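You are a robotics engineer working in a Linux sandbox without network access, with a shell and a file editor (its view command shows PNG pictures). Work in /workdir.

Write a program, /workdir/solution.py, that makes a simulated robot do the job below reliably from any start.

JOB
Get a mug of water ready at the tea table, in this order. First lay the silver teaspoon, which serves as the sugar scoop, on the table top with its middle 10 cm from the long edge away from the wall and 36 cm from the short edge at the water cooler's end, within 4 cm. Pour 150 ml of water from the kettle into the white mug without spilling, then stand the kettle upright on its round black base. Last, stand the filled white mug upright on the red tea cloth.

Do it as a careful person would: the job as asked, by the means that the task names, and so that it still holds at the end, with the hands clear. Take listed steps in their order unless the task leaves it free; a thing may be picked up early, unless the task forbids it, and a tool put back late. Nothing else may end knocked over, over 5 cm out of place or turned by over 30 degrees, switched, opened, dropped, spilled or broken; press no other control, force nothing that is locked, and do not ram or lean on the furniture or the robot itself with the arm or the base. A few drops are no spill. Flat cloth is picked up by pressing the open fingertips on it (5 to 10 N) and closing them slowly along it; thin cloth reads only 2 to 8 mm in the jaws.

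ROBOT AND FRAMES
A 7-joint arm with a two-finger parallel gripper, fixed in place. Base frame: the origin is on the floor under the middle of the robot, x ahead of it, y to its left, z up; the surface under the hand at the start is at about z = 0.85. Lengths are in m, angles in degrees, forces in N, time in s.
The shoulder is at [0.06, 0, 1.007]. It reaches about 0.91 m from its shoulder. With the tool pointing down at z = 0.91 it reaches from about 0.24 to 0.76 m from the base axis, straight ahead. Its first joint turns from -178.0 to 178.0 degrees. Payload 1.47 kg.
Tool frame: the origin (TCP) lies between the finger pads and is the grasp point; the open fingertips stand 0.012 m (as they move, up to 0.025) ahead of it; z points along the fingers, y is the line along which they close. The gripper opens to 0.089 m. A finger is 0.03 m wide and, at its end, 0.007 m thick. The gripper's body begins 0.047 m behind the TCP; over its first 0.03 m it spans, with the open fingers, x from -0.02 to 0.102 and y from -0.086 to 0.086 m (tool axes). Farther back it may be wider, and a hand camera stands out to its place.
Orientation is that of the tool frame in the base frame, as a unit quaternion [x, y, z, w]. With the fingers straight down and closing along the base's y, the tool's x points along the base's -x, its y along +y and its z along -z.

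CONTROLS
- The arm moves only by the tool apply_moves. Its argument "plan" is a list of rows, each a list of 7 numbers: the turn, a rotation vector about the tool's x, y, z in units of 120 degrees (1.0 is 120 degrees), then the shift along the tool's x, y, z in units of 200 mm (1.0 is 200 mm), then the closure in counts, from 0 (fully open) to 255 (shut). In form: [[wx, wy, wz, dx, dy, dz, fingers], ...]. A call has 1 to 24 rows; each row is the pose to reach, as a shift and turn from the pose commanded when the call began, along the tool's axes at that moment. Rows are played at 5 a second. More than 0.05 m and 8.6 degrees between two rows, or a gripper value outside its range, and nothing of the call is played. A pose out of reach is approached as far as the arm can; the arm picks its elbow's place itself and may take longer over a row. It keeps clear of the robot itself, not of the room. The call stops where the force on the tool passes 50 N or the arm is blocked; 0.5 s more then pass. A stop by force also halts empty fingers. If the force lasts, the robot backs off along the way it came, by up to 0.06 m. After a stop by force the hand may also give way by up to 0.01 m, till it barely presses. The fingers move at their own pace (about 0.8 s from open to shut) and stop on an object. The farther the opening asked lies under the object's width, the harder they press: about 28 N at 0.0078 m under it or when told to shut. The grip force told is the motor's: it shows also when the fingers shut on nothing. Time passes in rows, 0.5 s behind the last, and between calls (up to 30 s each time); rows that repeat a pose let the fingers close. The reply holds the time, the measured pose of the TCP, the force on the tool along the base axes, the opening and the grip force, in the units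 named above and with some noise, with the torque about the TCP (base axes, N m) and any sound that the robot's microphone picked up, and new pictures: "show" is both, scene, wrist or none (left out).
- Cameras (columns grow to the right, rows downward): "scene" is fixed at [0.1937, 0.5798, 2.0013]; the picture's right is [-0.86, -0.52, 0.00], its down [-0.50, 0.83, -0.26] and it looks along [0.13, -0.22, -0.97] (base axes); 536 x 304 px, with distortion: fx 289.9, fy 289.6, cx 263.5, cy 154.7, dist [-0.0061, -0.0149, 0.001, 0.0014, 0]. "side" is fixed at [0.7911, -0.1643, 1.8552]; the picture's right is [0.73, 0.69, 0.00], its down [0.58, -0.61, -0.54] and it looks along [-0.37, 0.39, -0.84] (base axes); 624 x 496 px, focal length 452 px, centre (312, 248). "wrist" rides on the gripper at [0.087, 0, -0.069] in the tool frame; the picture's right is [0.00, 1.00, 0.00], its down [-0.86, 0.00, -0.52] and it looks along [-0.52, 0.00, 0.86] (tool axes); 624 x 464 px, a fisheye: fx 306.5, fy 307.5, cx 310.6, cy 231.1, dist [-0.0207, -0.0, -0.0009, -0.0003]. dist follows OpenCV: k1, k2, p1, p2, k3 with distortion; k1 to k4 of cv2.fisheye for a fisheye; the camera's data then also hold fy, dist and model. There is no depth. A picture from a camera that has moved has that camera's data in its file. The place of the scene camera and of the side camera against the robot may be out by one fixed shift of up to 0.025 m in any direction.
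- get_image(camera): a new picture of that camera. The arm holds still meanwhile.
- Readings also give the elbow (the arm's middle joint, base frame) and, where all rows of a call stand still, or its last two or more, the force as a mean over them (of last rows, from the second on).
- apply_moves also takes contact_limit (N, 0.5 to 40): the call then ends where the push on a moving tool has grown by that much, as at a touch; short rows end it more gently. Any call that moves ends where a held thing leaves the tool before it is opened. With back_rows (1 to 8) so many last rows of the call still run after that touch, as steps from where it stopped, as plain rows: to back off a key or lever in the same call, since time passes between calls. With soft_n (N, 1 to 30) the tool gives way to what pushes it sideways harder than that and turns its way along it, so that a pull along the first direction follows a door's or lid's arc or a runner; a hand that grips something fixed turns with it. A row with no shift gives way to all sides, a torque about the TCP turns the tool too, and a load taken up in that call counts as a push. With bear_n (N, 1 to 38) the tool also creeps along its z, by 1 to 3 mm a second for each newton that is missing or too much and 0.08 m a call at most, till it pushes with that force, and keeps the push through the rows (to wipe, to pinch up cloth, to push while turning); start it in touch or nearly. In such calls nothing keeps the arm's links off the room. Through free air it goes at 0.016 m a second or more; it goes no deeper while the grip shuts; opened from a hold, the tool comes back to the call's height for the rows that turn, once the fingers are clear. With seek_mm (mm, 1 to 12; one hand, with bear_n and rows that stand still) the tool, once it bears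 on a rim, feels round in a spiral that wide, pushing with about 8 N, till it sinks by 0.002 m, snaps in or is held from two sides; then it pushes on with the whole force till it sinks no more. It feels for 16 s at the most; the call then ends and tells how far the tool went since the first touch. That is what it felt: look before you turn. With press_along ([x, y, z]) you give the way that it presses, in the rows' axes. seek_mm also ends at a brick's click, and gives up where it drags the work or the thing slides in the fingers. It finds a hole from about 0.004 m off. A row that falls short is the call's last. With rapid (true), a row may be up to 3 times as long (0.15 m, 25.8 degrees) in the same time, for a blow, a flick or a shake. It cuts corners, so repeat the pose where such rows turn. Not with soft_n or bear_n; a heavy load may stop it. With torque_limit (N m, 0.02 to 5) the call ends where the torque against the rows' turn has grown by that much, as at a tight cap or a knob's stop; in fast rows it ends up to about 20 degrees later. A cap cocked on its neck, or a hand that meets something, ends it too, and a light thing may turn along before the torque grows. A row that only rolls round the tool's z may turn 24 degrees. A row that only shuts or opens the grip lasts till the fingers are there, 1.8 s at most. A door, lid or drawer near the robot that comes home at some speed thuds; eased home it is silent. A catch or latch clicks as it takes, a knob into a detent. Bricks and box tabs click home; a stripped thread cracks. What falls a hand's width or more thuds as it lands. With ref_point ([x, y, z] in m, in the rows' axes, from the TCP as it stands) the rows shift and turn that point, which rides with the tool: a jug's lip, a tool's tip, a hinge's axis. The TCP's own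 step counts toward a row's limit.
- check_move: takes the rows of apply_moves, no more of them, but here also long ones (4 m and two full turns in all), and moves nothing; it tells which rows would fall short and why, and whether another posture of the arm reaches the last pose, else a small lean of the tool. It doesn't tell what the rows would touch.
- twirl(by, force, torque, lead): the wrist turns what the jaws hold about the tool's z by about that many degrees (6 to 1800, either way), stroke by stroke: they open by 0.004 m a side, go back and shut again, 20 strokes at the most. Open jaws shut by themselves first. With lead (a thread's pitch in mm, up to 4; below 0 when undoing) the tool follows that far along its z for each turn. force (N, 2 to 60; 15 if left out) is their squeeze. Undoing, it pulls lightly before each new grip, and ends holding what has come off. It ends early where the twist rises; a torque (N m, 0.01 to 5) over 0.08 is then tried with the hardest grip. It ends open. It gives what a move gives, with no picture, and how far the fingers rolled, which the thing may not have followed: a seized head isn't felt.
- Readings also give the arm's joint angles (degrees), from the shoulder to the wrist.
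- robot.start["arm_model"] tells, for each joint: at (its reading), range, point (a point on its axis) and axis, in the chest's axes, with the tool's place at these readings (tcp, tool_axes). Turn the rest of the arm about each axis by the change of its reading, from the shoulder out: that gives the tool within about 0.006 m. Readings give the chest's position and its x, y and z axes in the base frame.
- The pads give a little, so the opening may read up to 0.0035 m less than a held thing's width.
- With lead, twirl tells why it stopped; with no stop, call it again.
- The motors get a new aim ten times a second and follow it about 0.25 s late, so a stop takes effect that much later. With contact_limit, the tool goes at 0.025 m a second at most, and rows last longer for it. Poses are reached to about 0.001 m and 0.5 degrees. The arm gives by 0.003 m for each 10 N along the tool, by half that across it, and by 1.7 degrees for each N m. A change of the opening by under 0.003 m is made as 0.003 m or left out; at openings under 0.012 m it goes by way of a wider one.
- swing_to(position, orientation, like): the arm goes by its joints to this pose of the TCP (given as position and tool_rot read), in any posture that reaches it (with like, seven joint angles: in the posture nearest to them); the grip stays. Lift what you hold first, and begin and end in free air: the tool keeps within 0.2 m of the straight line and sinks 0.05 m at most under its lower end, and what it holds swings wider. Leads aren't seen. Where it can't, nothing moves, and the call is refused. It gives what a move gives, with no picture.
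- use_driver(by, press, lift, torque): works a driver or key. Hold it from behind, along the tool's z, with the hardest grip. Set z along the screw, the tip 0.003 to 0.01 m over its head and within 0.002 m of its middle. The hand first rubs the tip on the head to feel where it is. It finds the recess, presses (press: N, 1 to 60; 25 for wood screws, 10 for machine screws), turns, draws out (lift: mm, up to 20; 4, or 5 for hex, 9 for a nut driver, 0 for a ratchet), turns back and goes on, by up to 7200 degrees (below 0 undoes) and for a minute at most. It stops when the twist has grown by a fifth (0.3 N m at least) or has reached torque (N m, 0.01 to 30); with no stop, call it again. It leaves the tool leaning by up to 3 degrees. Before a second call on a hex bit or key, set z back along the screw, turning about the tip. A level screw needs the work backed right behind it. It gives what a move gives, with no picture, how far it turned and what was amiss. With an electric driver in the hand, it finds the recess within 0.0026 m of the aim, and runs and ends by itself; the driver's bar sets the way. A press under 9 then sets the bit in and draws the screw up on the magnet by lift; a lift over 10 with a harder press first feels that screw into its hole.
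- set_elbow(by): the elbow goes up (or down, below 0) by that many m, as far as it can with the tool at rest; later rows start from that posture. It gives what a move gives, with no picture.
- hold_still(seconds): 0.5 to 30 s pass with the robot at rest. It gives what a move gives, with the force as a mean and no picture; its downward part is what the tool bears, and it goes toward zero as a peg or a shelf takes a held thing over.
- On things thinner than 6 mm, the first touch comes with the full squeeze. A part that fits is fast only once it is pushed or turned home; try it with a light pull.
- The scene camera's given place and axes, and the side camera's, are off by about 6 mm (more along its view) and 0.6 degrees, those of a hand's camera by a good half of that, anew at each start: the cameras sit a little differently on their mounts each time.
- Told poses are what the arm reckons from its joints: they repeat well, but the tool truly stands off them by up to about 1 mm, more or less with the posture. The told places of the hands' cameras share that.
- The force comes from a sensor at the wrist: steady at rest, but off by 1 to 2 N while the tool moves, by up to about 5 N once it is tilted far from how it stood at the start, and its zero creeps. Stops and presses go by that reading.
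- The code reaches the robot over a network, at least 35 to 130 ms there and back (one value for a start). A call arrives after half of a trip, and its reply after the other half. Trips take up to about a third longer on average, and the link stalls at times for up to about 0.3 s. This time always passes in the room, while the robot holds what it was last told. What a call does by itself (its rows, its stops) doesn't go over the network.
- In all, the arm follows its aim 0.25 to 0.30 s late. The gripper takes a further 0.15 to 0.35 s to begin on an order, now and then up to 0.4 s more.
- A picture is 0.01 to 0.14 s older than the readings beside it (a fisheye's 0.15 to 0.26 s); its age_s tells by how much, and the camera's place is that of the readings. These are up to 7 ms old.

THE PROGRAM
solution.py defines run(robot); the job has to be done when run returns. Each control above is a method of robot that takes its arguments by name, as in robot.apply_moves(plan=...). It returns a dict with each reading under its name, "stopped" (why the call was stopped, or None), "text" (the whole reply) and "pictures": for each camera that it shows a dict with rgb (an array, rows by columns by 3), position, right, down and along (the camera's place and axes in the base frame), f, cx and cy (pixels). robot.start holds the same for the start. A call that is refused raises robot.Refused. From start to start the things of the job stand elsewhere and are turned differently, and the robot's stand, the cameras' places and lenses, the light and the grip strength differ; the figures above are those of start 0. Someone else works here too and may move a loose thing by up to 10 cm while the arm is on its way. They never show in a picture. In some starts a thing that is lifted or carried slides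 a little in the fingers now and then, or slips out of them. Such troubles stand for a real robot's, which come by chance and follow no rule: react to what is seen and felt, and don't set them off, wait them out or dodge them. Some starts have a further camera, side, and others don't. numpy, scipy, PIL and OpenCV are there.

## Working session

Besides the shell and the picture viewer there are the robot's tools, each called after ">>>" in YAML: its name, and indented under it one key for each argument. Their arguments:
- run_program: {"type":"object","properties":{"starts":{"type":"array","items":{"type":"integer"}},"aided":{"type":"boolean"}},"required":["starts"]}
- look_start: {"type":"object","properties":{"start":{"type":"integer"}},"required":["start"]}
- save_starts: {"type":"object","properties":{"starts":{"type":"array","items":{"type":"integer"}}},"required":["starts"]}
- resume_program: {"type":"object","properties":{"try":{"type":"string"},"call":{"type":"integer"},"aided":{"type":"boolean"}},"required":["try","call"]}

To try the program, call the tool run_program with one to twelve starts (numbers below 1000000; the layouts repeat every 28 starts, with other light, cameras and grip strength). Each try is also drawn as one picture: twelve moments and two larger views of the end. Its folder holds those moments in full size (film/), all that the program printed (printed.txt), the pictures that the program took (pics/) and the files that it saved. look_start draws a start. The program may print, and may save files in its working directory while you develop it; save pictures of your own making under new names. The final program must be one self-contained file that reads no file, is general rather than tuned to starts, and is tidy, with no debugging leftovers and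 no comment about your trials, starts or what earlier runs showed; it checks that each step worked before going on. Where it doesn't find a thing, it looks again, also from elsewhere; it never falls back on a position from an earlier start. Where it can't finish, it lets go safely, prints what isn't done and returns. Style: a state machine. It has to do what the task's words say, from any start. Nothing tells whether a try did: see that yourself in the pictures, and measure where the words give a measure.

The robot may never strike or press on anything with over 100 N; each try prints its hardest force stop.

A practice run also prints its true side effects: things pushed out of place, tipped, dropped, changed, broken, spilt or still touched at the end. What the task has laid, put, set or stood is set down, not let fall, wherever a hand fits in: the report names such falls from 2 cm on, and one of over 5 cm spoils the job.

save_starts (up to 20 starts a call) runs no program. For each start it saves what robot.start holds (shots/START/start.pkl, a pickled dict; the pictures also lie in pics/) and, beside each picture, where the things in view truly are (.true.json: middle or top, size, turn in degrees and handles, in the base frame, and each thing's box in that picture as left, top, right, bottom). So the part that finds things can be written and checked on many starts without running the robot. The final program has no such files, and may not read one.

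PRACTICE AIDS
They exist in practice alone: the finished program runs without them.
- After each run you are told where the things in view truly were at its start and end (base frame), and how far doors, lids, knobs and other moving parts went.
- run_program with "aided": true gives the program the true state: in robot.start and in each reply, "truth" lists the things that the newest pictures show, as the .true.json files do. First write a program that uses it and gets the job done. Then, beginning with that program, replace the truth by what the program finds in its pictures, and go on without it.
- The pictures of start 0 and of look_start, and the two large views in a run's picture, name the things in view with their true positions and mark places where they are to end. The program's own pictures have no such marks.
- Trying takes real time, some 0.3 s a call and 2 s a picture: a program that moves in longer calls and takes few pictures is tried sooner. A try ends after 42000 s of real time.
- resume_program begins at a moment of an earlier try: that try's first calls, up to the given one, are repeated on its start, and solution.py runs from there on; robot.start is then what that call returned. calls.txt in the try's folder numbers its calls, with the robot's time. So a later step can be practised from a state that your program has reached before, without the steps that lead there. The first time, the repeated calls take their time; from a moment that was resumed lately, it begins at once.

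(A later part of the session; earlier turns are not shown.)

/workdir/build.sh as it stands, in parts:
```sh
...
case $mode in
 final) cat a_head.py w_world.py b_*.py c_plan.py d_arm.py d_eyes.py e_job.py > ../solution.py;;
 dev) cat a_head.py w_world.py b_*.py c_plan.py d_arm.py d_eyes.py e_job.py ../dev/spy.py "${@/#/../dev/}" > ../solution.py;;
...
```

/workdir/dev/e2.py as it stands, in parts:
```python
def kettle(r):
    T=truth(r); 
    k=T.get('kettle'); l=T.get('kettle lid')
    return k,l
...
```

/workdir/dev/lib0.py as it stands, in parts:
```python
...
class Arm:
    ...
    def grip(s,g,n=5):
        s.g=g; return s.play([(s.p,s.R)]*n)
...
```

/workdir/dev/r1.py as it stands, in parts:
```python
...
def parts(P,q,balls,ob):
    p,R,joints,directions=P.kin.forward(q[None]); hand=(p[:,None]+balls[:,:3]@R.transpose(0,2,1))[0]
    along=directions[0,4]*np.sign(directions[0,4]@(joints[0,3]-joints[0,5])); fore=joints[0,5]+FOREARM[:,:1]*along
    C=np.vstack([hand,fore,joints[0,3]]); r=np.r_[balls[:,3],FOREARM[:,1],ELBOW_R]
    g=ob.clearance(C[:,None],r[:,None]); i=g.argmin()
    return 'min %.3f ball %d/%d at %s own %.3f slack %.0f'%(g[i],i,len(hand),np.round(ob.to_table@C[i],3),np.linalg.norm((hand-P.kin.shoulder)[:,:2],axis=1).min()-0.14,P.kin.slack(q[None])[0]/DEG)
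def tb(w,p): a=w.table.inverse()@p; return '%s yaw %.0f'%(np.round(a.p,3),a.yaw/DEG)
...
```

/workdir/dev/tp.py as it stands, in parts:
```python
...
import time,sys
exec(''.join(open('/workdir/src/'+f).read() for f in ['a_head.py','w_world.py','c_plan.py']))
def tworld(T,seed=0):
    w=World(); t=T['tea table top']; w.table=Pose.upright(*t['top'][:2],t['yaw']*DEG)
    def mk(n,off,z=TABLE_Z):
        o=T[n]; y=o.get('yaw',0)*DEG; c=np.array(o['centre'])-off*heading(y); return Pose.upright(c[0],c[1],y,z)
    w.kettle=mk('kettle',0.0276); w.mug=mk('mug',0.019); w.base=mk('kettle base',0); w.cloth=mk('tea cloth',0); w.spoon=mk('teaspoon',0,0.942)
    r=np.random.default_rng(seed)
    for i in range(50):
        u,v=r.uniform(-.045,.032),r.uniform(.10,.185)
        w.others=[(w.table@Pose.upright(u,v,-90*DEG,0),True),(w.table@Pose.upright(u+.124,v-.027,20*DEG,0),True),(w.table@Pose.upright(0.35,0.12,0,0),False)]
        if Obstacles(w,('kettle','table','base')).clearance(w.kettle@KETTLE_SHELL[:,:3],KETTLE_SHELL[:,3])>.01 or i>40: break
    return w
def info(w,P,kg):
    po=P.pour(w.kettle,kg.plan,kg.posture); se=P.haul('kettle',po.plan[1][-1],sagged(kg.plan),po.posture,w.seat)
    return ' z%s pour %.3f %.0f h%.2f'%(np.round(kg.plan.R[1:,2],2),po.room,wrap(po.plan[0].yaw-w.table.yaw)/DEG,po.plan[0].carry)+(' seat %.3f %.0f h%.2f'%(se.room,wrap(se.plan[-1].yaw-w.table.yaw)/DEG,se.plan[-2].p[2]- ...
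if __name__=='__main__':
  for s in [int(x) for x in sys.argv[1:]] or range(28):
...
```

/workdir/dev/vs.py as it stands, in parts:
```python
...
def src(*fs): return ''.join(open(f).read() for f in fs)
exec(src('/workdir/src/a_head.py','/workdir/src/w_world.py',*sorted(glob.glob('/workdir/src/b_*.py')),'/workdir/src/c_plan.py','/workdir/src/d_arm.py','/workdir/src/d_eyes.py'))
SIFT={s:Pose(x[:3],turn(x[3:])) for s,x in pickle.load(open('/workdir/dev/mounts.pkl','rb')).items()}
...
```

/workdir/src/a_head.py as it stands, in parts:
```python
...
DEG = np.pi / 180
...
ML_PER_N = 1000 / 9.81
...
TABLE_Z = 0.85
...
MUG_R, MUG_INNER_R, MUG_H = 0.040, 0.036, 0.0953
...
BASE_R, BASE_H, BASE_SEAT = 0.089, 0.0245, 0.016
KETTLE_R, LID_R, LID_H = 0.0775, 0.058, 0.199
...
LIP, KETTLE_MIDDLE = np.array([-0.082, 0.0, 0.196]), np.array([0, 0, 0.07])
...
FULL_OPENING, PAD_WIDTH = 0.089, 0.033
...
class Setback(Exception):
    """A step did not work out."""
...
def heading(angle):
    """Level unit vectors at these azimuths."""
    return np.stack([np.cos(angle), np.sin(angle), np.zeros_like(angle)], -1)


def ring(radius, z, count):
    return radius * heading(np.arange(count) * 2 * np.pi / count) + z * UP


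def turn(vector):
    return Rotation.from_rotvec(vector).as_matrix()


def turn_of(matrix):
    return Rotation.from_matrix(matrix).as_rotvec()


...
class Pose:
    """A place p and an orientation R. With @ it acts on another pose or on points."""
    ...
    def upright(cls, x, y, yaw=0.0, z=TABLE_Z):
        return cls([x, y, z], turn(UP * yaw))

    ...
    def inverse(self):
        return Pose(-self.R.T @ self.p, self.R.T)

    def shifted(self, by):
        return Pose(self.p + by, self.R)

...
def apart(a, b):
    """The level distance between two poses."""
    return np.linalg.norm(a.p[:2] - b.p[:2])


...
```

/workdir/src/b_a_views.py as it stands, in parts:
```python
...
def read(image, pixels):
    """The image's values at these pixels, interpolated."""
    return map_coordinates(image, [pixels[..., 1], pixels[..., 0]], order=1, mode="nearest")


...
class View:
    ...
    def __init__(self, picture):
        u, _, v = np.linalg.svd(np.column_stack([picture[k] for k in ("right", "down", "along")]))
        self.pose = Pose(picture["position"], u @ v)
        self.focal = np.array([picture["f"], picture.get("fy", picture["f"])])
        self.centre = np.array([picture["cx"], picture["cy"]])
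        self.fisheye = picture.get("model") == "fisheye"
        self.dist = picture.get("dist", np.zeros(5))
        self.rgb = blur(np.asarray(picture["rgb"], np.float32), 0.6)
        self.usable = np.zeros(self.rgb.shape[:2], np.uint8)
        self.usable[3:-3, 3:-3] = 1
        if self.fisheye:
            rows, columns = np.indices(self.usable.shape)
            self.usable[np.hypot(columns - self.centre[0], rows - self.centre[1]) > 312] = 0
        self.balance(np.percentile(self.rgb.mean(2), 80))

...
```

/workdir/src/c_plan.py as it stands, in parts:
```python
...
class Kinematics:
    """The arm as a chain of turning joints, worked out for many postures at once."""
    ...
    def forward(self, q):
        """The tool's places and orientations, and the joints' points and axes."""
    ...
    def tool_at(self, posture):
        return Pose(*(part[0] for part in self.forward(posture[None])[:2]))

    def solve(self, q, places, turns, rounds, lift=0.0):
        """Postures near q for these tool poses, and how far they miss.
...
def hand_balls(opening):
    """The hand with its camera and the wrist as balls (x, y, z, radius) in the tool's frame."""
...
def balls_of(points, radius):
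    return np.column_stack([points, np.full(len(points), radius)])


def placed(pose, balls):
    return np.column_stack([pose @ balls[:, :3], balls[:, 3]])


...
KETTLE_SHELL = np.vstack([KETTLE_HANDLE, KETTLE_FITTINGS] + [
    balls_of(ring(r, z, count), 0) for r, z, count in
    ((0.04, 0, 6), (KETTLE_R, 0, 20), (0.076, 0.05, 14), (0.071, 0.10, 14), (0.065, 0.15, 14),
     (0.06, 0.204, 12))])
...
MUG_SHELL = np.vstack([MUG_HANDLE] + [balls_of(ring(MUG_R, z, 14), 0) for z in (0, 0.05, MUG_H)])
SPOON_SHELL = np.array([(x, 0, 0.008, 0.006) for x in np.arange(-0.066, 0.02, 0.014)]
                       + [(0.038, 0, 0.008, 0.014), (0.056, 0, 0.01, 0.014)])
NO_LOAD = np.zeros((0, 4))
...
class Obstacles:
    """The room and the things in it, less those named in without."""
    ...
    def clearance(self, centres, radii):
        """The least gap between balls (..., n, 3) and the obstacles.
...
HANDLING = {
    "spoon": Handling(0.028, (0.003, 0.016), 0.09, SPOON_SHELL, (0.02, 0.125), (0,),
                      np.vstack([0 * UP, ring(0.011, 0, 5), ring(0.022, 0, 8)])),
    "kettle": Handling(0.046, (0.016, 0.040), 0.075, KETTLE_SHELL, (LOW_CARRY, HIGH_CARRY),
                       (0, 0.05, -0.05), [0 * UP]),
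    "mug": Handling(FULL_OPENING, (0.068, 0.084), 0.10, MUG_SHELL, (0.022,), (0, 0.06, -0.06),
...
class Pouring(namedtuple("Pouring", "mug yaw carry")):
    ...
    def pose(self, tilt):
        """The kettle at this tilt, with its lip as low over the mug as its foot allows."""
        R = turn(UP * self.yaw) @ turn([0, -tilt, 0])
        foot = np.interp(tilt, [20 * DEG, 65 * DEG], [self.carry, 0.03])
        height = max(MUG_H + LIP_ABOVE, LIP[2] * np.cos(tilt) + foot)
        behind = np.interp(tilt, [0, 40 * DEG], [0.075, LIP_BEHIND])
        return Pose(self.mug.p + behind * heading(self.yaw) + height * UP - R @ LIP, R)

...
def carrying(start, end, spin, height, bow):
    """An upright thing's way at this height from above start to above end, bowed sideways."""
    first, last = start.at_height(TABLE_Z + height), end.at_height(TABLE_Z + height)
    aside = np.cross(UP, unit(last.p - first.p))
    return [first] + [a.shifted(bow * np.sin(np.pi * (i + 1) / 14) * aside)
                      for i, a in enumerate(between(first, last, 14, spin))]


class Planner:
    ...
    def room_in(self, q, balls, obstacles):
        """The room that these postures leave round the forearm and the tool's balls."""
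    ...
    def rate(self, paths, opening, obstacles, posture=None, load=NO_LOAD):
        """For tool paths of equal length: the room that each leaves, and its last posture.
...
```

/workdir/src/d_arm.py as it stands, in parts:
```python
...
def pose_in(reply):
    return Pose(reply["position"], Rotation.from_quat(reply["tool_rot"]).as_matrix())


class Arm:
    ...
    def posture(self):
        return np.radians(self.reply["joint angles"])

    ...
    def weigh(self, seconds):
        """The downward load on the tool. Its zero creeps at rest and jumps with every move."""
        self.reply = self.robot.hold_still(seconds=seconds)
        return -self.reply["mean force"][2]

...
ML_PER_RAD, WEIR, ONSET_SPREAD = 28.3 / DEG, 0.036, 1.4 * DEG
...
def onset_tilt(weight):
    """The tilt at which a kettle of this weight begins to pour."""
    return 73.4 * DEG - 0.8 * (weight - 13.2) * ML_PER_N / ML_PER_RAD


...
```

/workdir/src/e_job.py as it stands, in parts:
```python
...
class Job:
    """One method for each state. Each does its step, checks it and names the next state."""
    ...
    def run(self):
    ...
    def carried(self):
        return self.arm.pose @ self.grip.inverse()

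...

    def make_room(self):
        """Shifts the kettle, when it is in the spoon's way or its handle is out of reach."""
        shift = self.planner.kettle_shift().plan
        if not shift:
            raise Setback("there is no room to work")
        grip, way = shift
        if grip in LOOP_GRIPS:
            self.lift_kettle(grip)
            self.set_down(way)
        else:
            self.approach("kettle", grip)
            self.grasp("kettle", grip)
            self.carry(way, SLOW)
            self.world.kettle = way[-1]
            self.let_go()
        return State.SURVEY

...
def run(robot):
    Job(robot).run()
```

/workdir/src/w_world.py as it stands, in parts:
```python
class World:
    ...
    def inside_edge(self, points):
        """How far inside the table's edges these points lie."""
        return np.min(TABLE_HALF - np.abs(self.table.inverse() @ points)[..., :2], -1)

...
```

```bash
cd /workdir/dev; cat > fk.py <<'E'
"""Kinematic stand-in for robot and eyes: exercises the state machine and the planner."""
from common import *
import time as _t,sys,traceback
exec(''.join(open('/workdir/src/'+f).read() for f in ['a_head.py','w_world.py','b_a_views.py','b_b_shapes.py','b_c_find.py','c_plan.py','d_arm.py','e_job.py']))
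_s=open('tp.py').read(); exec(_s[_s.index('def tworld'):_s.index('def info')])
class time:
    @staticmethod
    def sleep(x): RB.pass_time(x)
class Refused(Exception): pass
class Robot:
    Refused=Refused
    def __init__(s,layout,seed,trouble):
        d,T=load(layout); s.w=tworld(T,layout); s.r=np.random.default_rng(seed); s.kin=Kinematics(d); s.P=Planner(s.kin,s.w)
        s.q=np.radians(d['joint angles']); s.pose=s.kin.tool_at(s.q); s.t=0; s.open=0.0888; s.held=None; s.n=0; s.zero=0
        s.weight=s.r.uniform(11.5,14); s.onset=onset_tilt(s.weight)+s.r.normal()*DEG; s.gone=0; s.inmug=0; s.trouble=trouble; s.notes=[]; s.least=(1,'')
        s.start=dict(d,**s.reply()); s.sag=s.r.uniform(4,20 if trouble else 12)*DEG; s.move_at=s.r.integers(4,110) if trouble else -1; s.slips=int(trouble and s.r.random()<.4)
    def reply(s,stop=None,**k):
        return dict({'position':s.pose.p,'tool_rot':Rotation.from_matrix(s.pose.R).as_quat(),'joint angles':s.q/DEG,'opening':s.open,'time':s.t,'stopped':stop,'elbow':s.kin.forward(s.q[None])[2][0,3]},**k)
    def note(s,x):
        if x not in s.notes: s.notes.append(x); VERB and print('     !',x)
    def pass_time(s,dt):
        s.t+=dt
        if s.held=='kettle':
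            pend=max(ML_PER_RAD*(s.w.kettle.tilt-s.onset)-s.gone,0); out=pend-pend/(1+WEIR*np.sqrt(pend)*dt/2)**2; s.gone+=out
            if np.linalg.norm((s.w.kettle@LIP-s.w.mug.p)[:2])<0.034: s.inmug+=out
            elif out>0.5: s.note('SPILL')
    def floor(s,name,pose):
        if name=='kettle' and apart(pose,s.w.base)<0.012: return TABLE_Z+BASE_SEAT
        return TABLE_Z
    def disturb(s):
        s.n+=1
        if s.n==s.move_at:
            for _ in range(200):
                n=s.r.choice(['mug','mug','kettle','base','spoon']); a=getattr(s.w,n)
                if n==s.held or np.linalg.norm(s.pose.p-a.p)<0.2 or n=='spoon' and s.w.spoon_on_mug or n in('kettle','base') and s.w.kettle_seated: continue
                if n=='mug' and s.held=='kettle' and s.w.kettle.tilt>0.5: continue
                b=a.shifted(s.r.uniform(.03,.1)*heading(s.r.uniform(0,7))); sh={'mug':MUG_SHELL,'kettle':KETTLE_SHELL,'spoon':SPOON_SHELL,'base':balls_of(ring(BASE_R,0.01,16),0)}[n]
                if s.w.inside_edge(b.p)>{'kettle':.085,'base':.09}.get(n,.05) and Obstacles(s.w,(n,'spoon' if s.w.spoon_on_mug else '')).clearance(b@sh[:,:3],sh[:,3])>.01:
                    if n=='mug' and s.w.spoon_on_mug and s.held!='spoon': s.w.spoon=s.w.spoon.shifted(b.p-a.p)
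                    setattr(s.w,n,b); s.note('moved %s in %s'%(n,STATE[-1])); break
    def check(s):
        near=[n for n in('kettle','mug','spoon') if np.linalg.norm(s.pose.p-getattr(s.w,n)@{'kettle':[.119,0,.15],'mug':[0,0,.07],'spoon':[0,0,0]}[n])<0.09]
        wo=set(near)|{s.held}|({'mug'} if 'spoon' in near and s.w.spoon_on_mug else set())
        load=NO_LOAD
        if s.held:
            a=getattr(s.w,s.held); load=placed(s.pose.inverse()@a,HANDLING[s.held].shell)
            if s.held=='kettle' and apart(a,s.w.base)<0.012: wo.add('base')
            if s.held=='kettle' and a.tilt>.5: wo.add('mug')
        r=s.P.room_in(s.q[None],np.vstack([hand_balls(s.open),load]),Obstacles(s.w,wo))[0]
        if r<s.least[0]: s.least=(r,STATE[-1])
    def settle(s):
        if not s.held: return 0
        n=s.held; a=s.pose@s.grip.inverse(); pts={'kettle':ring(KETTLE_R,0,16),'mug':ring(MUG_R,0,8),'spoon':np.zeros((1,3))}[n]
        if n=='kettle' and not s.sagged and (a@pts)[:,2].max()>TABLE_Z+0.008 and s.loop:
            s.sagged=True; x=s.r.uniform(-1,1,2)*(12 if s.trouble else 4)*DEG
            s.grip=Pose(s.grip.p,turn([x[0],s.sag,x[1]])@s.grip.R); a=s.pose@s.grip.inverse(); s.lifting=True
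        setattr(s.w,n,a); depth=s.floor(n,a)-(a@pts)[:,2].min()
        if depth<-0.003: s.lifting=False
        if n=='spoon' and s.slips and a.p[2]>TABLE_Z+.05 and apart(a,s.w.mug)>.12 and s.r.random()<.3:
            s.slips=0; s.held=None; s.open=0.0; s.w.spoon=Pose.upright(*a.p[:2],s.r.uniform(0,7)); s.note('spoon slipped')
        return 0 if s.lifting else depth
    def apply_moves(s,plan,contact_limit=None):
        s.disturb(); base=s.pose; last=base; stop=None; assert 1<=len(plan)<=24
        goals=[base@Pose(np.array(r[3:6])*.2,turn(np.array(r[:3])*120*DEG)) for r in plan]
        for a,b in zip([base]+goals,goals):
            d=a.inverse()@b
            if np.linalg.norm(d.p)>0.05 or np.linalg.norm(turn_of(d.R))>8.6*DEG: s.note('REFUSED row in '+STATE[-1]); raise Refused('row too long')
        for r,g in zip(plan,goals):
            z0=s.pose.p[2]; q,miss=s.kin.solve(s.q[None],g.p[None],g.R[None],6); s.q=q[0]; s.pose=s.kin.tool_at(s.q); s.pass_time(0.2)
            want=FULL_OPENING*(1-r[6]/255)
            if s.held and want>s.open+0.003:
                a=getattr(s.w,s.held); f=s.floor(s.held,a)
                if a.p[2]>f+0.012 and not (s.held=='spoon' and apart(a,s.w.mug)<.03): s.note('DROP %s %.0f'%(s.held,1000*(a.p[2]-f)))
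                if not (s.held=='spoon' and apart(a,s.w.mug)<.03): setattr(s.w,s.held,Pose.upright(*a.p[:2],a.yaw,f))
                s.held=None
            if not s.held:
                s.open=want
                if want<0.001:
                    for n,at,wd in(('kettle',[.119,0,.138],.026),('kettle',[.104,0,.188],.022),('mug',[0,0,MUG_H-.022],.078),('spoon',[0,0,.025],.006)):
                        if np.linalg.norm(getattr(s.w,n)@at-s.pose.p)<0.016 and s.open0>wd:
                            s.held=n; s.open=wd; s.grip=getattr(s.w,n).inverse()@s.pose; s.sagged=False; s.loop=at[2]==.138; s.lifting=False
                s.open0=want
            depth=s.settle(); s.check()
            if miss[0]>0.004: stop='short'; s.note('short in '+STATE[-1]); break
            if depth>0.0005 and contact_limit and s.pose.p[2]<z0: stop='contact'; break
            if depth>0.006: s.note('RAM %s in %s'%(s.held,STATE[-1]))
        s.pass_time(0.55); s.zero+=s.r.normal()*0.15; return s.reply(stop)
    def hold_still(s,seconds):
        s.disturb(); s.pass_time(seconds/2+.25); f=s.zero+s.r.normal()*.015+(s.weight-s.gone/ML_PER_N if s.held=='kettle' else 0); s.pass_time(seconds/2+.25); s.zero+=s.r.normal()*.012
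        return s.reply(**{'mean force':[0,0,-f]})
    def swing_to(s,position,orientation,like):
        s.disturb()
        for q in np.linspace(s.q,np.radians(like),10): s.q=q; s.pose=s.kin.tool_at(q); s.check()
        s.note('swing'); s.t+=3; return s.reply()
    def set_elbow(s,by):
        q=s.kin.solve(s.q[None],s.pose.p[None],s.pose.R[None],20,lift=.2)[0]; q,miss=s.kin.solve(q,s.pose.p[None],s.pose.R[None],5)
        if miss[0]<.001: s.q=q[0]
        return s.reply()
class Eyes:
    def __init__(s,arm,kin,world): s.arm,s.world,s.T=arm,world,RB.w
    def noisy(s,n):
        a=getattr(s.T,n); return Pose(a.p+[*RB.r.normal(size=2)*.001,0],a.R)
    def look(s): RB.disturb(); return 1
    def find_table(s,v): s.world.table=s.T.table
    def find_things(s,v):
        for n in('spoon','mug','kettle','base','cloth'): setattr(s.world,n,s.noisy(n))
        s.world.others=s.T.others; return set()
    def still(s,n): return apart(getattr(s.world,n),getattr(s.T,n))<.012
    def look_closely(s,n): return s.still(n)
    between_fingers=look_closely
    def seen_from_above(s,n,k): return s.still(n)
    def water_in_mug(s): return RB.inmug
    def kettle_grip(s,taken):
        if RB.held!='kettle': raise Setback('no kettle')
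        if RB.trouble and RB.r.random()<.15:
            RB.grip=Pose(RB.grip.p,turn(RB.r.normal(size=3)*2*DEG)@RB.grip.R); RB.settle()
        return RB.grip
STATE=['start']
for st in State:
    n=st.name.lower()
    if hasattr(Job,n):
        def g(self,_f=getattr(Job,n),_n=n):
            STATE.append(_n); VERB and print('>>',_n,RB.n); return _f(self)
        setattr(Job,n,g)
VERB=False
def one(layout,seed,trouble):
    global RB,J
    RB=Robot(layout,seed,trouble); del STATE[1:]; t0=_t.time()
    import io; out=io.StringIO()
    try:
        with contextlib.redirect_stdout(sys.stdout if VERB else out): J=Job(RB); J.run()
    except Exception: traceback.print_exc()
    w=RB.w; ok=w.spoon_laid and w.kettle_seated and w.mug_on_cloth and abs(RB.inmug-150)<22 and not RB.held
    msgs=Counter(l for l in out.getvalue().split('\n') if l and not l.startswith('Done'))
    print(layout,seed,'ok ' if ok else 'FAIL','%.0fml'%RB.inmug,'least %.0f %s'%(1000*RB.least[0],RB.least[1]),'n',RB.n,'t %.0f cpu %.0f'%(RB.t,_t.time()-t0),'room' if 'make_room' in STATE else '',RB.notes or '',dict(msgs) or '',flush=True)
if __name__=='__main__':
    trouble,seed=int(sys.argv[1]),int(sys.argv[2]); L=[int(x) for x in sys.argv[3:]]; VERB=len(L)==1
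    for l in L: one(l,seed*100+l,trouble)
E
export OMP_NUM_THREADS=1 OPENBLAS_NUM_THREADS=1; time python3 fk.py 0 0 0
```

```text
>> survey 0
>> take_spoon 7
>> lay_spoon 12
>> survey 17
>> take_kettle 24
>> pour 34
>> seat_kettle 58
>> survey 64
>> take_mug 71
>> set_mug 75
>> survey 80
Done, with about 156 ml of water in the mug.
0 0 ok  156ml least 16 seat_kettle n 86 t 163 cpu 10   
real	0m10.541s
user	0m10.291s
sys	0m0.244s
```

```bash
cd /workdir/dev; export OMP_NUM_THREADS=1 OPENBLAS_NUM_THREADS=1; (timeout 560 python3 fk.py 0 1 $(seq 0 13) > /tmp/a.txt 2>&1 & timeout 560 python3 fk.py 0 1 $(seq 14 27) > /tmp/b.txt 2>&1; wait); cat /tmp/a.txt /tmp/b.txt | cut -c1-330
```

```text
0 100 ok  154ml least 17 seat_kettle n 87 t 164 cpu 11  ['swing'] 
1 101 ok  145ml least 12 pour n 85 t 159 cpu 10  ['swing'] 
2 102 ok  154ml least 10 survey n 89 t 172 cpu 12  ['swing'] 
3 103 ok  165ml least 9 take_kettle n 83 t 158 cpu 7  ['swing'] 
4 104 ok  163ml least 15 take_kettle n 87 t 163 cpu 8  ['swing'] 
5 105 ok  162ml least 16 take_kettle n 88 t 165 cpu 9  ['swing'] 
6 106 ok  149ml least 20 take_kettle n 83 t 156 cpu 7   
7 107 ok  163ml least 9 take_kettle n 85 t 166 cpu 10   
8 108 ok  164ml least 10 survey n 89 t 167 cpu 10  ['swing'] 
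9 109 ok  149ml least 12 lay_spoon n 87 t 162 cpu 10  ['swing'] 
10 110 ok  164ml least 20 seat_kettle n 87 t 165 cpu 7  ['swing'] 
11 111 ok  158ml least 3 take_kettle n 81 t 158 cpu 7  ['swing'] 
12 112 ok  144ml least 4 seat_kettle n 88 t 166 cpu 9  ['swing'] 
13 113 ok  157ml least 7 make_room n 106 t 202 cpu 12 room ['swing'] 
14 114 ok  155ml least 4 take_kettle n 87 t 167 cpu 12  ['swing'] 
15 115 ok  165ml least 11 lay_spoon n 80 t 160 cpu 13   
16 116 ok  145ml least 14 take_kettle n 91 t 183 cpu 11  ['swing'] 
17 117 ok  155ml least 30 seat_kettle n 88 t 163 cpu 7  ['swing'] 
18 118 ok  163ml least 8 lay_spoon n 84 t 162 cpu 11   
19 119 ok  147ml least 26 take_kettle n 88 t 167 cpu 8  ['swing'] 
20 120 ok  150ml least 10 lay_spoon n 86 t 164 cpu 10  ['swing'] 
21 121 FAIL 172ml least 27 seat_kettle n 87 t 173 cpu 10  ['swing'] 
22 122 ok  158ml least 11 take_kettle n 85 t 163 cpu 7  ['swing'] 
23 123 ok  157ml least 8 take_kettle n 88 t 165 cpu 7  ['swing'] 
24 124 ok  157ml least 9 take_kettle n 85 t 161 cpu 8  ['swing'] 
25 125 ok  167ml least 13 lay_spoon n 81 t 158 cpu 11  ['swing'] 
26 126 ok  152ml least 11 seat_kettle n 109 t 207 cpu 13 room ['swing'] 
27 127 ok  163ml least 9 take_kettle n 84 t 169 cpu 8  ['swing'] 
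```

```bash
cd /workdir/dev; export OMP_NUM_THREADS=1 OPENBLAS_NUM_THREADS=1; (timeout 570 python3 fk.py 1 2 $(seq 0 27) > /tmp/a.txt 2>&1 & timeout 570 python3 fk.py 1 3 $(seq 0 27) > /tmp/b.txt 2>&1; wait); cat /tmp/a.txt /tmp/b.txt | sed "s/'swing',\? \?//" | cut -c1-400
```

```text
0 200 ok  149ml least 16 seat_kettle n 85 t 161 cpu 9  ['moved mug in seat_kettle'] 
1 201 ok  158ml least 5 take_kettle n 83 t 157 cpu 8  [] 
2 202 ok  152ml least 10 survey n 103 t 200 cpu 18  ['spoon slipped', 'moved base in lay_spoon', ] {'LAY_SPOON: the spoon has left the fingers': 1}
3 203 ok  156ml least -1 take_kettle n 98 t 186 cpu 10  ['spoon slipped', 'moved spoon in pour'] {'LAY_SPOON: the spoon has left the fingers': 1}
4 204 ok  149ml least 23 take_mug n 88 t 165 cpu 8  ['moved mug in survey'] 
5 205 ok  156ml least 14 take_kettle n 88 t 166 cpu 8  [] 
6 206 ok  149ml least 14 take_kettle n 92 t 172 cpu 9  ['moved mug in take_spoon'] {'TAKE_SPOON: the spoon is not where it was': 1}
7 207 ok  164ml least 9 take_kettle n 83 t 165 cpu 10   
8 208 ok  159ml least 8 pour n 83 t 163 cpu 8  ['moved kettle in survey', ] 
9 209 ok  156ml least 12 lay_spoon n 84 t 165 cpu 11  [] 
10 210 ok  152ml least 10 pour n 86 t 160 cpu 8  [] 
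11 211 ok  164ml least 12 take_kettle n 101 t 196 cpu 13  ['spoon slipped', 'moved spoon in set_mug'] {'LAY_SPOON: the spoon has left the fingers': 1}
12 212 ok  156ml least 14 seat_kettle n 98 t 185 cpu 16  ['moved mug in survey', 'spoon slipped', ] {'LAY_SPOON: the spoon has left the fingers': 1}
13 213 ok  163ml least -17 recover n 79 t 156 cpu 10  ['spoon slipped', 'moved kettle in recover'] {'LAY_SPOON: the spoon has left the fingers': 1}
14 214 ok  151ml least 9 take_kettle n 102 t 193 cpu 10  ['moved spoon in pour'] 
15 215 ok  149ml least 18 lay_spoon n 84 t 162 cpu 11   
16 216 ok  152ml least 23 take_kettle n 93 t 180 cpu 13  ['moved base in survey', ] 
17 217 ok  161ml least 31 take_kettle n 100 t 188 cpu 12  ['spoon slipped', 'moved spoon in survey'] {'LAY_SPOON: the spoon has left the fingers': 1}
0 300 ok  162ml least 16 seat_kettle n 85 t 161 cpu 9  [] 
1 301 ok  157ml least -25 take_kettle n 102 t 195 cpu 11  ['moved spoon in pour'] 
2 302 ok  161ml least 10 survey n 84 t 164 cpu 13  ['spoon slipped', 'moved mug in survey'] {'LAY_SPOON: the spoon has left the fingers': 1}
3 303 ok  149ml least 3 take_kettle n 113 t 220 cpu 10  ['moved mug in take_kettle'] {'POUR: the mug is not where it was': 1}
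4 304 ok  156ml least 1 take_kettle n 102 t 192 cpu 15  ['spoon slipped', 'moved mug in survey', ] {'LAY_SPOON: the spoon has left the fingers': 1}
5 305 ok  155ml least 8 take_kettle n 118 t 229 cpu 21  ['spoon slipped', 'moved spoon in pour'] {'LAY_SPOON: the spoon has left the fingers': 1}
6 306 ok  157ml least -7 take_kettle n 102 t 199 cpu 10  ['moved mug in survey', ] 
7 307 ok  156ml least 9 take_kettle n 84 t 165 cpu 17  ['spoon slipped'] {'LAY_SPOON: the spoon has left the fingers': 1}
8 308 ok  161ml least 0 recover n 118 t 230 cpu 21  ['moved mug in take_kettle', ] {'POUR: the mug is not where it was': 1}
9 309 ok  144ml least 0 take_kettle n 84 t 157 cpu 11  ['spoon slipped', ] {'LAY_SPOON: the spoon has left the fingers': 1}
10 310 ok  150ml least 23 take_kettle n 106 t 202 cpu 11  ['spoon slipped', 'moved base in pour'] {'LAY_SPOON: the spoon has left the fingers': 1, 'SEAT_KETTLE: the base is not where it was': 1}
11 311 ok  161ml least 3 take_kettle n 96 t 178 cpu 9  ['moved mug in take_spoon'] {'TAKE_SPOON: the spoon is not where it was': 1}
12 312 FAIL 173ml least 13 seat_kettle n 112 t 221 cpu 16  ['moved mug in take_kettle'] {'POUR: the mug is not where it was': 1}
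13 313 ok  170ml least 9 make_room n 122 t 233 cpu 16 room ['moved spoon in seat_kettle'] 
14 314 ok  158ml least 1 take_kettle n 102 t 189 cpu 10  ['spoon slipped', 'moved spoon in set_mug'] {'LAY_SPOON: the spoon has left the fingers': 1}
15 315 ok  150ml least 11 lay_spoon n 101 t 195 cpu 14  ['moved spoon in pour'] 
16 316 ok  141ml least 5 take_kettle n 109 t 215 cpu 13  ['moved spoon in survey'] 
17 317 ok  167ml least 15 seat_kettle n 105 t 196 cpu 10  ['spoon slipped', 'moved spoon in survey'] {'LAY_SPOON: the spoon has left the fingers': 1}
18 318 ok  160ml least 10 survey n 90 t 168 cpu 10  ['moved mug in lay_spoon', ] 
19 319 ok  159ml least 8 take_kettle n 101 t 192 cpu 11  ['moved spoon in pour'] 
20 320 ok  151ml least -2 take_kettle n 90 t 176 cpu 10  ['moved mug in seat_kettle'] 
21 321 ok  146ml least 22 recover n 110 t 218 cpu 13  ['moved base in pour'] {'SEAT_KETTLE: the base is not where it was': 1}
22 322 ok  149ml least 20 take_kettle n 106 t 200 cpu 10  ['moved base in pour'] {'SEAT_KETTLE: the base is not where it was': 1}
23 323 ok  155ml least 6 seat_kettle n 87 t 165 cpu 9  [] 
24 324 ok  164ml least 4 take_kettle n 92 t 172 cpu 12  ['moved mug in seat_kettle'] 
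25 325 ok  158ml least 10 lay_spoon n 122 t 234 cpu 22  ['spoon slipped', 'moved spoon in take_mug'] {'LAY_SPOON: the spoon has left the fingers': 1}
26 326 ok  157ml least 6 pour n 121 t 233 cpu 15 room ['moved mug in take_spoon'] {'TAKE_SPOON: the spoon is not where it was': 1}
27 327 ok  155ml least 9 take_kettle n 90 t 178 cpu 11  ['moved mug in seat_kettle'] 
```

```bash
cd /workdir/dev; export OMP_NUM_THREADS=1 OPENBLAS_NUM_THREADS=1; python3 - <<'E'
s=open('fk.py').read()
s=s.replace("        if r<s.least[0]: s.least=(r,STATE[-1])","""        if r<s.least[0]:
            s.least=(r,STATE[-1])
            if r<0.002 and VERB: print('      tight',s.n,s.held,parts(s.P,s.q,np.vstack([hand_balls(s.open),load]),Obstacles(s.w,wo)),'sag %.0f'%(s.sag/DEG))""")
s=s.replace("class time:","_s=open('r1.py').read(); exec(_s[_s.index('def parts'):_s.index('if __name__')])\nclass time:")
s=s.replace("VERB and print('>>',_n,RB.n)","VERB and print('>>',_n,RB.n,*['%s %s'%(k,tb(RB.w,getattr(RB.w,k))) for k in('kettle','mug','base') if _n in('take_kettle','recover')],flush=True)")
open('fk.py','w').write(s)
E
(timeout 100 python3 fk.py 1 2 18 > /tmp/a.txt 2>&1 & (timeout 100 python3 fk.py 1 3 1;  timeout 100 python3 fk.py 1 3 6; timeout 100 python3 fk.py 1 3 20) > /tmp/b.txt 2>&1; wait); cat /tmp/a.txt /tmp/b.txt | cut -c1-200
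```

```text
>> survey 0
>> take_spoon 7
>> lay_spoon 12
     ! spoon slipped
LAY_SPOON: the spoon has left the fingers
>> recover 13 kettle [-0.11  0.04  0.  ] yaw -90 mug [ 0.111 -0.15   0.   ] yaw -90 base [-0.385 -0.049  0.   ] yaw -10
>> survey 15
>> take_spoon 22
>> lay_spoon 27
>> survey 32
>> take_kettle 39 kettle [-0.11  0.04  0.  ] yaw -90 mug [ 0.111 -0.15   0.   ] yaw -90 base [-0.385 -0.049  0.   ] yaw -10
     ! swing
>> pour 50
>> seat_kettle 69
SEAT_KETTLE: there is no way to put the kettle down
>> recover 69 kettle [ 0.263 -0.108  0.13 ] yaw 15 mug [ 0.111 -0.15   0.   ] yaw -90 base [-0.385 -0.049  0.   ] yaw -10
RECOVER: there is no spot for the kettle
>> recover 69 kettle [ 0.263 -0.108  0.13 ] yaw 15 mug [ 0.111 -0.15   0.   ] yaw -90 base [-0.385 -0.049  0.   ] yaw -10
RECOVER: there is no spot for the kettle
>> recover 69 kettle [ 0.263 -0.108  0.13 ] yaw 15 mug [ 0.111 -0.15   0.   ] yaw -90 base [-0.385 -0.049  0.   ] yaw -10
RECOVER: there is no spot for the kettle
>> recover 69 kettle [ 0.263 -0.108  0.13 ] yaw 15 mug [ 0.111 -0.15   0.   ] yaw -90 base [-0.385 -0.049  0.   ] yaw -10
>> survey 0
>> take_spoon 7
>> lay_spoon 12
>> survey 17
>> take_kettle 24 kettle [-0.11   0.119  0.   ] yaw -90 mug [ 0.111 -0.071  0.   ] yaw -90 base [-0.365  0.02   0.   ] yaw -16
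     ! swing
      tight 33 kettle min -0.023 ball 56/123 at [ 0.002  0.13  -0.   ] own 0.383 slack 49 sag 10
      tight 33 kettle min -0.023 ball 56/123 at [0.002 0.133 0.008] own 0.383 slack 48 sag 10
      tight 33 kettle min -0.024 ball 55/123 at [0.009 0.122 0.046] own 0.382 slack 45 sag 10
      tight 33 kettle min -0.025 ball 55/123 at [0.009 0.123 0.048] own 0.382 slack 44 sag 10
>> pour 35
     ! moved spoon in pour
>> seat_kettle 54
>> survey 60
>> take_spoon 68
>> lay_spoon 75
>> survey 80
>> take_mug 87
>> set_mug 91
>> survey 96
Done, with about 157 ml of water in the mug.
1 301 ok  157ml least -25 take_kettle n 102 t 195 cpu 12  ['swing', 'moved spoon in pour'] 
>> survey 0
>> take_spoon 7
>> lay_spoon 12
>> survey 17
>> take_kettle 24 kettle [-0.142  0.081  0.   ] yaw -90 mug [ 0.079 -0.11   0.   ] yaw -90 base [-0.362  0.115  0.   ] yaw -94
      tight 31 kettle min 0.001 ball 56/123 at [-0.033  0.1    0.012] own 0.392 slack 47 sag 6
      tight 31 kettle min -0.002 ball 56/123 at [-0.033  0.104  0.022] own 0.391 slack 46 sag 6
      tight 31 kettle min -0.004 ball 56/123 at [-0.033  0.107  0.032] own 0.391 slack 45 sag 6
      tight 31 kettle min -0.005 ball 56/123 at [-0.033  0.11   0.041] own 0.391 slack 45 sag 6
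      tight 31 kettle min -0.006 ball 56/123 at [-0.033  0.112  0.047] own 0.391 slack 44 sag 6
      tight 31 kettle min -0.007 ball 56/123 at [-0.033  0.113  0.05 ] own 0.391 slack 44 sag 6
>> pour 33
>> seat_kettle 55
>> survey 61
>> take_mug 69
>> set_mug 73
>> survey 78
     ! moved mug in survey
>> take_mug 84
     ! swing
>> set_mug 90
>> survey 95
Done, with about 157 ml of water in the mug.
6 306 ok  157ml least -7 take_kettle n 102 t 199 cpu 10  ['moved mug in survey', 'swing'] 
>> survey 0
>> take_spoon 7
>> lay_spoon 12
>> survey 17
>> take_kettle 24 kettle [-0.11   0.045  0.   ] yaw -90 mug [ 0.111 -0.146  0.   ] yaw -90 base [-0.368 -0.055  0.   ] yaw 145
     ! swing
      tight 33 kettle min 0.001 ball 57/123 at [-0.038  0.108  0.046] own 0.310 slack 37 sag 7
      tight 33 kettle min -0.002 ball 57/123 at [-0.038  0.109  0.049] own 0.310 slack 37 sag 7
>> pour 35
>> seat_kettle 60
     ! moved mug in seat_kettle
>> survey 66
>> take_mug 73
>> set_mug 78
>> survey 83
Done, with about 151 ml of water in the mug.
20 320 ok  151ml least -2 take_kettle n 90 t 176 cpu 12  ['swing', 'moved mug in seat_kettle'] 
```

```bash
cd /workdir/dev; export OMP_NUM_THREADS=1 OPENBLAS_NUM_THREADS=1; cat > k1.py <<'E'
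import fk,sys
from fk import *
def rec(self):
    if self.held!='kettle': return _rec(self)
    P=self.planner; q=self.arm.posture; w=self.world
    print('sag',fk.RB.sag/DEG,'in hand',np.round(turn_of(self.first_grip.R@self.grip.R.T)/DEG),'q',(q/DEG).round(),tb(w,self.carried),self.carried.tilt/DEG,tb(w,self.arm.pose),(w.table.R.T@self.arm.pose.R).round(2))
    balls=np.vstack([hand_balls(0.046),placed(self.grip.inverse(),KETTLE_SHELL)]); ob=Obstacles(w,('kettle','base'))
    print(parts(P,q,balls,ob))
    start = Pose(R=turn(UP * self.carried.yaw)); start.p = self.arm.pose.p - start.R @ self.grip.p
    for h in(LOW_CARRY,HIGH_CARRY):
      spins=np.arange(-210,211,15)*DEG
      ways=[carrying(start,Pose(w.seat,turn(UP*(start.yaw+s))),s,h,0)+[Pose(w.seat,turn(UP*(start.yaw+s)))] for s in spins]
      rooms,_=P.rate([[a@self.grip for a in way] for way in ways],0.046,ob,q,balls[31:]); print(h,(1000*rooms).round()); i=rooms.argmax(); x=q
      for a in ways[i]:
        a=a@self.grip; x,miss=P.kin.solve(x[None],a.p[None],a.R[None],5); x=x[0]; print('  ',tb(w,a),'miss %.3f'%miss[0],(x/DEG).round(),parts(P,x,balls,ob))
    raise SystemExit
_rec=Job.recover; Job.recover=rec
one(int(sys.argv[1])%100,int(sys.argv[1]),1)
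E
python3 k1.py 218
```

```text
(no output)
```

```bash
cd /workdir/dev; export OMP_NUM_THREADS=1 OPENBLAS_NUM_THREADS=1; sed -i 's/^_rec=Job.recover/fk.VERB=True; _rec=Job.recover/' k1.py; python3 k1.py 218 | tail -38
```

```text
0.06 [-1000. -1000. -1000. -1000. -1000. -1000. -1000. -1000. -1000. -1000.
 -1000. -1000. -1000. -1000. -1000. -1000. -1000. -1000. -1000. -1000.
 -1000. -1000. -1000. -1000. -1000. -1000. -1000. -1000. -1000.]
   [ 0.38  -0.076  0.198] yaw 81 miss 0.056 [ 122. -116.  -44.  104.  -89.   81.  -16.] min 0.046 ball 59/123 at [ 0.195 -0.13   0.077] own 0.302 slack 0
   [ 0.338 -0.103  0.198] yaw 66 miss 0.030 [ 104. -116.  -59.  125.  -98.   68.    6.] min 0.001 ball 60/123 at [ 0.148 -0.131  0.059] own 0.275 slack 0
   [ 0.288 -0.13   0.198] yaw 51 miss 0.001 [  93. -116.  -65.  142. -112.   68.   31.] min -0.036 ball 62/123 at [ 0.111 -0.149  0.06 ] own 0.182 slack 0
   [ 0.23  -0.155  0.198] yaw 36 miss 0.000 [  91. -111.  -62.  157. -121.   79.   57.] min -0.022 ball 48/123 at [ 0.124 -0.136  0.06 ] own 0.098 slack 5
   [ 0.164 -0.176  0.198] yaw 21 miss 0.000 [ 101.  -99.  -50.  165. -117.  102.   84.] min -0.028 ball 68/123 at [ 0.113 -0.16   0.06 ] own 0.061 slack 16
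   [ 0.093 -0.192  0.198] yaw 6 miss 0.000 [124. -78. -42. 160. -99. 127. 117.] min -0.016 ball 50/123 at [ 0.089 -0.139  0.06 ] own 0.093 slack 21
   [ 0.017 -0.2    0.198] yaw -9 miss 0.000 [145. -56. -50. 143. -76. 136. 148.] min 0.026 ball 52/123 at [ 0.058 -0.111  0.06 ] own 0.116 slack 27
   [-0.06  -0.2    0.198] yaw -24 miss 0.000 [164. -35. -68. 124. -57. 132. 164.] min 0.041 ball 48/123 at [-0.096 -0.099  0.06 ] own 0.135 slack 11
   [-0.138 -0.192  0.198] yaw -39 miss 0.173 [175. -26. -95. 107. -40. 133. 175.] min -0.012 ball 54/123 at [ 0.084 -0.145  0.058] own 0.135 slack 0
   [-0.213 -0.175  0.198] yaw -54 miss 0.243 [ 175.  -31. -108.   93.  -25.  135.  175.] min -0.035 ball 74/123 at [ 0.11  -0.147  0.061] own 0.150 slack 0
   [-0.285 -0.152  0.198] yaw -69 miss 0.315 [ 175.  -31. -116.   86.  -13.  131.  175.] min -0.013 ball 88/123 at [ 0.1   -0.147  0.082] own 0.179 slack 0
   [-0.351 -0.123  0.198] yaw -84 miss 0.378 [ 175.  -32. -122.   81.   -5.  125.  175.] min 0.003 ball 88/123 at [ 0.077 -0.124  0.065] own 0.215 slack 0
   [-0.409 -0.09   0.198] yaw -99 miss 0.437 [ 175.  -32. -125.   78.    2.  119.  175.] min -0.002 ball 53/123 at [-0.058 -0.087  0.015] own 0.242 slack 0
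   [-0.46  -0.054  0.198] yaw -114 miss 0.494 [ 175.  -33. -128.   77.    7.  112.  175.] min 0.004 ball 63/123 at [-0.006  0.099  0.072] own 0.264 slack 0
   [-0.502 -0.018  0.198] yaw -129 miss 0.547 [ 175.  -32. -131.   77.   12.  105.  175.] min -0.009 ball 63/123 at [0.007 0.139 0.085] own 0.288 slack 0
   [-0.502 -0.018  0.154] yaw -129 miss 0.549 [ 175.  -33. -132.   81.    9.  101.  175.] min -0.010 ball 65/123 at [-0.014  0.131  0.078] own 0.290 slack 0
0.13 [-1000. -1000. -1000. -1000. -1000. -1000. -1000. -1000. -1000. -1000.
 -1000. -1000. -1000. -1000. -1000. -1000. -1000. -1000. -1000. -1000.
 -1000. -1000. -1000. -1000. -1000. -1000. -1000. -1000. -1000.]
   [ 0.38  -0.076  0.268] yaw 81 miss 0.000 [ 130. -115.  -34.   98.  -90.   88.  -12.] min 0.053 ball 59/123 at [ 0.188 -0.128  0.13 ] own 0.299 slack 1
   [ 0.338 -0.103  0.268] yaw 66 miss 0.029 [ 118. -116.  -42.  119.  -99.   82.    8.] min 0.039 ball 60/123 at [ 0.144 -0.128  0.135] own 0.271 slack 0
   [ 0.288 -0.13   0.268] yaw 51 miss 0.008 [ 108. -116.  -47.  137. -109.   82.   31.] min 0.034 ball 61/123 at [ 0.099 -0.128  0.129] own 0.179 slack 0
   [ 0.23  -0.155  0.268] yaw 36 miss 0.000 [ 105. -110.  -45.  150. -114.   92.   55.] min 0.035 ball 64/123 at [ 0.086 -0.163  0.13 ] own 0.098 slack 6
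   [ 0.164 -0.176  0.268] yaw 21 miss 0.000 [ 111.  -95.  -38.  156. -109.  109.   82.] min 0.035 ball 67/123 at [ 0.09  -0.168  0.13 ] own 0.061 slack 21
   [ 0.093 -0.192  0.268] yaw 6 miss 0.000 [125. -73. -34. 150. -93. 128. 111.] min 0.035 ball 50/123 at [ 0.089 -0.139  0.13 ] own 0.093 slack 31
   [ 0.017 -0.2    0.268] yaw -9 miss 0.000 [139. -49. -41. 135. -74. 135. 138.] min 0.043 ball 52/123 at [ 0.058 -0.111  0.13 ] own 0.116 slack 36
   [-0.06  -0.2    0.268] yaw -24 miss 0.000 [150. -25. -56. 117. -55. 132. 151.] min 0.077 ball 53/123 at [ 0.013 -0.103  0.13 ] own 0.135 slack 24
   [-0.138 -0.192  0.268] yaw -39 miss 0.000 [151.  22. -79.  99. -26. 119. 134.] min 0.107 ball 45/123 at [-0.069 -0.064  0.13 ] own 0.159 slack 24
   [-0.213 -0.175  0.268] yaw -54 miss 0.000 [124.  44. -69.  70.  -9. 135. 130.] min 0.020 ball 123/123 at [-0.415 -0.115  0.417] own 0.205 slack 43
   [-0.285 -0.152  0.268] yaw -69 miss 0.159 [ 74.  65. -41.  25.  34. 178. 175.] min 0.031 ball 61/123 at [-0.087 -0.114  0.048] own 0.135 slack 0
   [-0.351 -0.123  0.268] yaw -84 miss 0.411 [ 62.  73. -13.  25.  81. 167. 175.] min 0.059 ball 123/123 at [-0.214  0.112  0.229] own 0.234 slack 0
   [-0.409 -0.09   0.268] yaw -99 miss 0.465 [ 61.  74. -14.  25.  85. 147. 175.] min -0.000 ball 66/123 at [-0.5   -0.038  0.091] own 0.303 slack 0
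   [-0.46  -0.054  0.268] yaw -114 miss 0.441 [ 64.  74. -17.  25.  84. 134. 175.] min -0.036 ball 50/123 at [-0.536 -0.063  0.071] own 0.350 slack 0
   [-0.502 -0.018  0.268] yaw -129 miss 0.448 [ 65.  74. -18.  25.  85. 124. 175.] min -0.069 ball 51/123 at [-0.569 -0.027  0.035] own 0.394 slack 0
   [-0.502 -0.018  0.154] yaw -129 miss 0.391 [ 67.  80. -22.  25.  80. 121. 175.] min -0.048 ball 50/123 at [-0.548 -0.011 -0.066] own 0.377 slack 0
```

```bash
cd /workdir/dev; export OMP_NUM_THREADS=1 OPENBLAS_NUM_THREADS=1; cat > k2.py <<'E'
import fk,sys
from fk import *
fk.VERB=True
_am=Robot.apply_moves
def am(s,**k):
    r=_am(s,**k)
    if STATE[-1] in('take_kettle','pour','seat_kettle') and len(k['plan'])>4: print('   ',s.n,(s.q/DEG).round(),'elbow %.2f'%r['elbow'][2],tb(s.w,s.w.kettle),'tilt %.0f'%(s.w.kettle.tilt/DEG))
    return r
Robot.apply_moves=am
_se=Robot.set_elbow
def se(s,**k):
    r=_se(s,**k); print('   elbow',(s.q/DEG).round(),'%.2f'%r['elbow'][2]); return r
Robot.set_elbow=se
def rec(self):
    if self.held!='kettle': return _rec(self)
    print('sag',fk.RB.sag/DEG,'in hand',np.round(turn_of(self.first_grip.R@self.grip.R.T)/DEG)); raise SystemExit
_rec=Job.recover; Job.recover=rec
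one(int(sys.argv[1])%100,int(sys.argv[1]),1)
E
python3 k2.py 218 | tail -28; python3 - <<'E'
import pickle,glob,numpy as np
for d in sorted(glob.glob('/workdir/data/018_*')):
    try: L=pickle.load(open(d+'/log.pkl','rb'))
    except Exception: continue
    for a,b in zip(L,L[1:]):
        if b['call']=='set_elbow':
            a=[e for e in L if e['n']<b['n'] and 'joint angles' in e][-1]
            print(d[-8:],b['tag'],a['joint angles'],a['elbow'][2],'->',b['joint angles'],b['elbow'][2],'%.1f s'%(b['time']-a['time']))
E
```

```text
     ! spoon slipped
LAY_SPOON: the spoon has left the fingers
>> recover 13 kettle [-0.11  0.04  0.  ] yaw -90 mug [ 0.111 -0.15   0.   ] yaw -90 base [-0.385 -0.049  0.   ] yaw -10
>> survey 15
>> take_spoon 22
>> lay_spoon 27
>> survey 32
>> take_kettle 39 kettle [-0.11  0.04  0.  ] yaw -90 mug [ 0.111 -0.15   0.   ] yaw -90 base [-0.385 -0.049  0.   ] yaw -10
    40 [ 34. -40. -25. 118.  -4.  60. -18.] elbow 1.26 [-0.11  0.04  0.  ] yaw -90 tilt 0
    41 [ 31. -45. -28. 141.  -6.  42. -21.] elbow 1.25 [-0.11  0.04  0.  ] yaw -90 tilt 0
     ! swing
    43 [ 66.  24.  24.  93. -52. 116. 135.] elbow 1.25 [-0.11  0.04  0.  ] yaw -90 tilt 0
    45 [ 59.  18.  22. 107. -53. 105. 136.] elbow 1.27 [-0.11  0.04  0.  ] yaw -90 tilt 0
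    47 [ 59.  18.  22. 107. -53. 105. 136.] elbow 1.27 [-0.11  0.04 -0.  ] yaw -90 tilt 0
    48 [ 59.  13.  22. 109. -54. 105. 140.] elbow 1.28 [-0.127  0.015  0.018] yaw -81 tilt 9
    49 [ 60.  14.  21. 102. -52. 110. 149.] elbow 1.28 [-0.109  0.038  0.06 ] yaw -90 tilt 0
>> pour 50
    51 [ 47. -38. -13. 146. -78.  43.  98.] elbow 1.27 [ 0.045 -0.023  0.13 ] yaw -47 tilt 0
    52 [104. -79. -73. 101. -43.  49. -27.] elbow 1.08 [ 0.263 -0.108  0.13 ] yaw 15 tilt 0
   elbow [104. -79. -73. 101. -43.  49. -27.] 1.08
    53 [ 87. -74. -73. 129. -79.  17. -30.] elbow 1.10 [ 0.327 -0.091  0.126] yaw 15 tilt 50
    54 [  84.  -78.  -77.  135. -121.   11.   -9.] elbow 1.08 [ 0.336 -0.089  0.113] yaw 15 tilt 67
    56 [  83.  -81.  -74.  138. -128.   13.   -8.] elbow 1.07 [ 0.335 -0.089  0.138] yaw 15 tilt 74
    69 [102. -76. -75. 101. -38.  47. -29.] elbow 1.09 [ 0.263 -0.108  0.13 ] yaw 15 tilt 0
>> seat_kettle 69
   elbow [ 130. -115.  -34.   98.  -90.   88.  -12.] 0.92
SEAT_KETTLE: there is no way to put the kettle down
sag 16.78345612639944 in hand [  2. -11.   9.]
start106 take_kettle:lift [18.1, 54.8, 3.0, 59.5, 70.2, 109.0, -115.5] 1.133 -> [18.1, 54.8, 3.0, 59.6, 70.2, 109.0, -115.5] 1.133 1.0 s
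start110 pour [-93.8, 64.3, 100.3, 143.0, -26.9, -10.1, -25.0] 1.1431 -> [-93.8, 64.3, 100.3, 142.9, -26.9, -10.1, -25.0] 1.1431 3.1 s
start110 seat_kettle [-94.1, 63.5, 100.1, 141.7, -32.8, -8.0, -35.3] 1.146 -> [-103.0, 44.6, 117.0, 132.8, 88.8, 10.1, -134.0] 1.2319 2.9 s
_start85 take_kettle:lift [22.2, 48.8, -15.0, 70.2, 75.8, 120.0, -124.1] 1.162 -> [22.2, 48.8, -15.1, 70.2, 75.8, 119.9, -124.1] 1.162 0.9 s
_start91 take_kettle:lift [17.3, 45.2, 1.1, 74.9, 68.8, 108.9, -122.1] 1.1759 -> [17.3, 45.2, 1.1, 74.9, 68.7, 108.9, -122.1] 1.176 0.9 s
```

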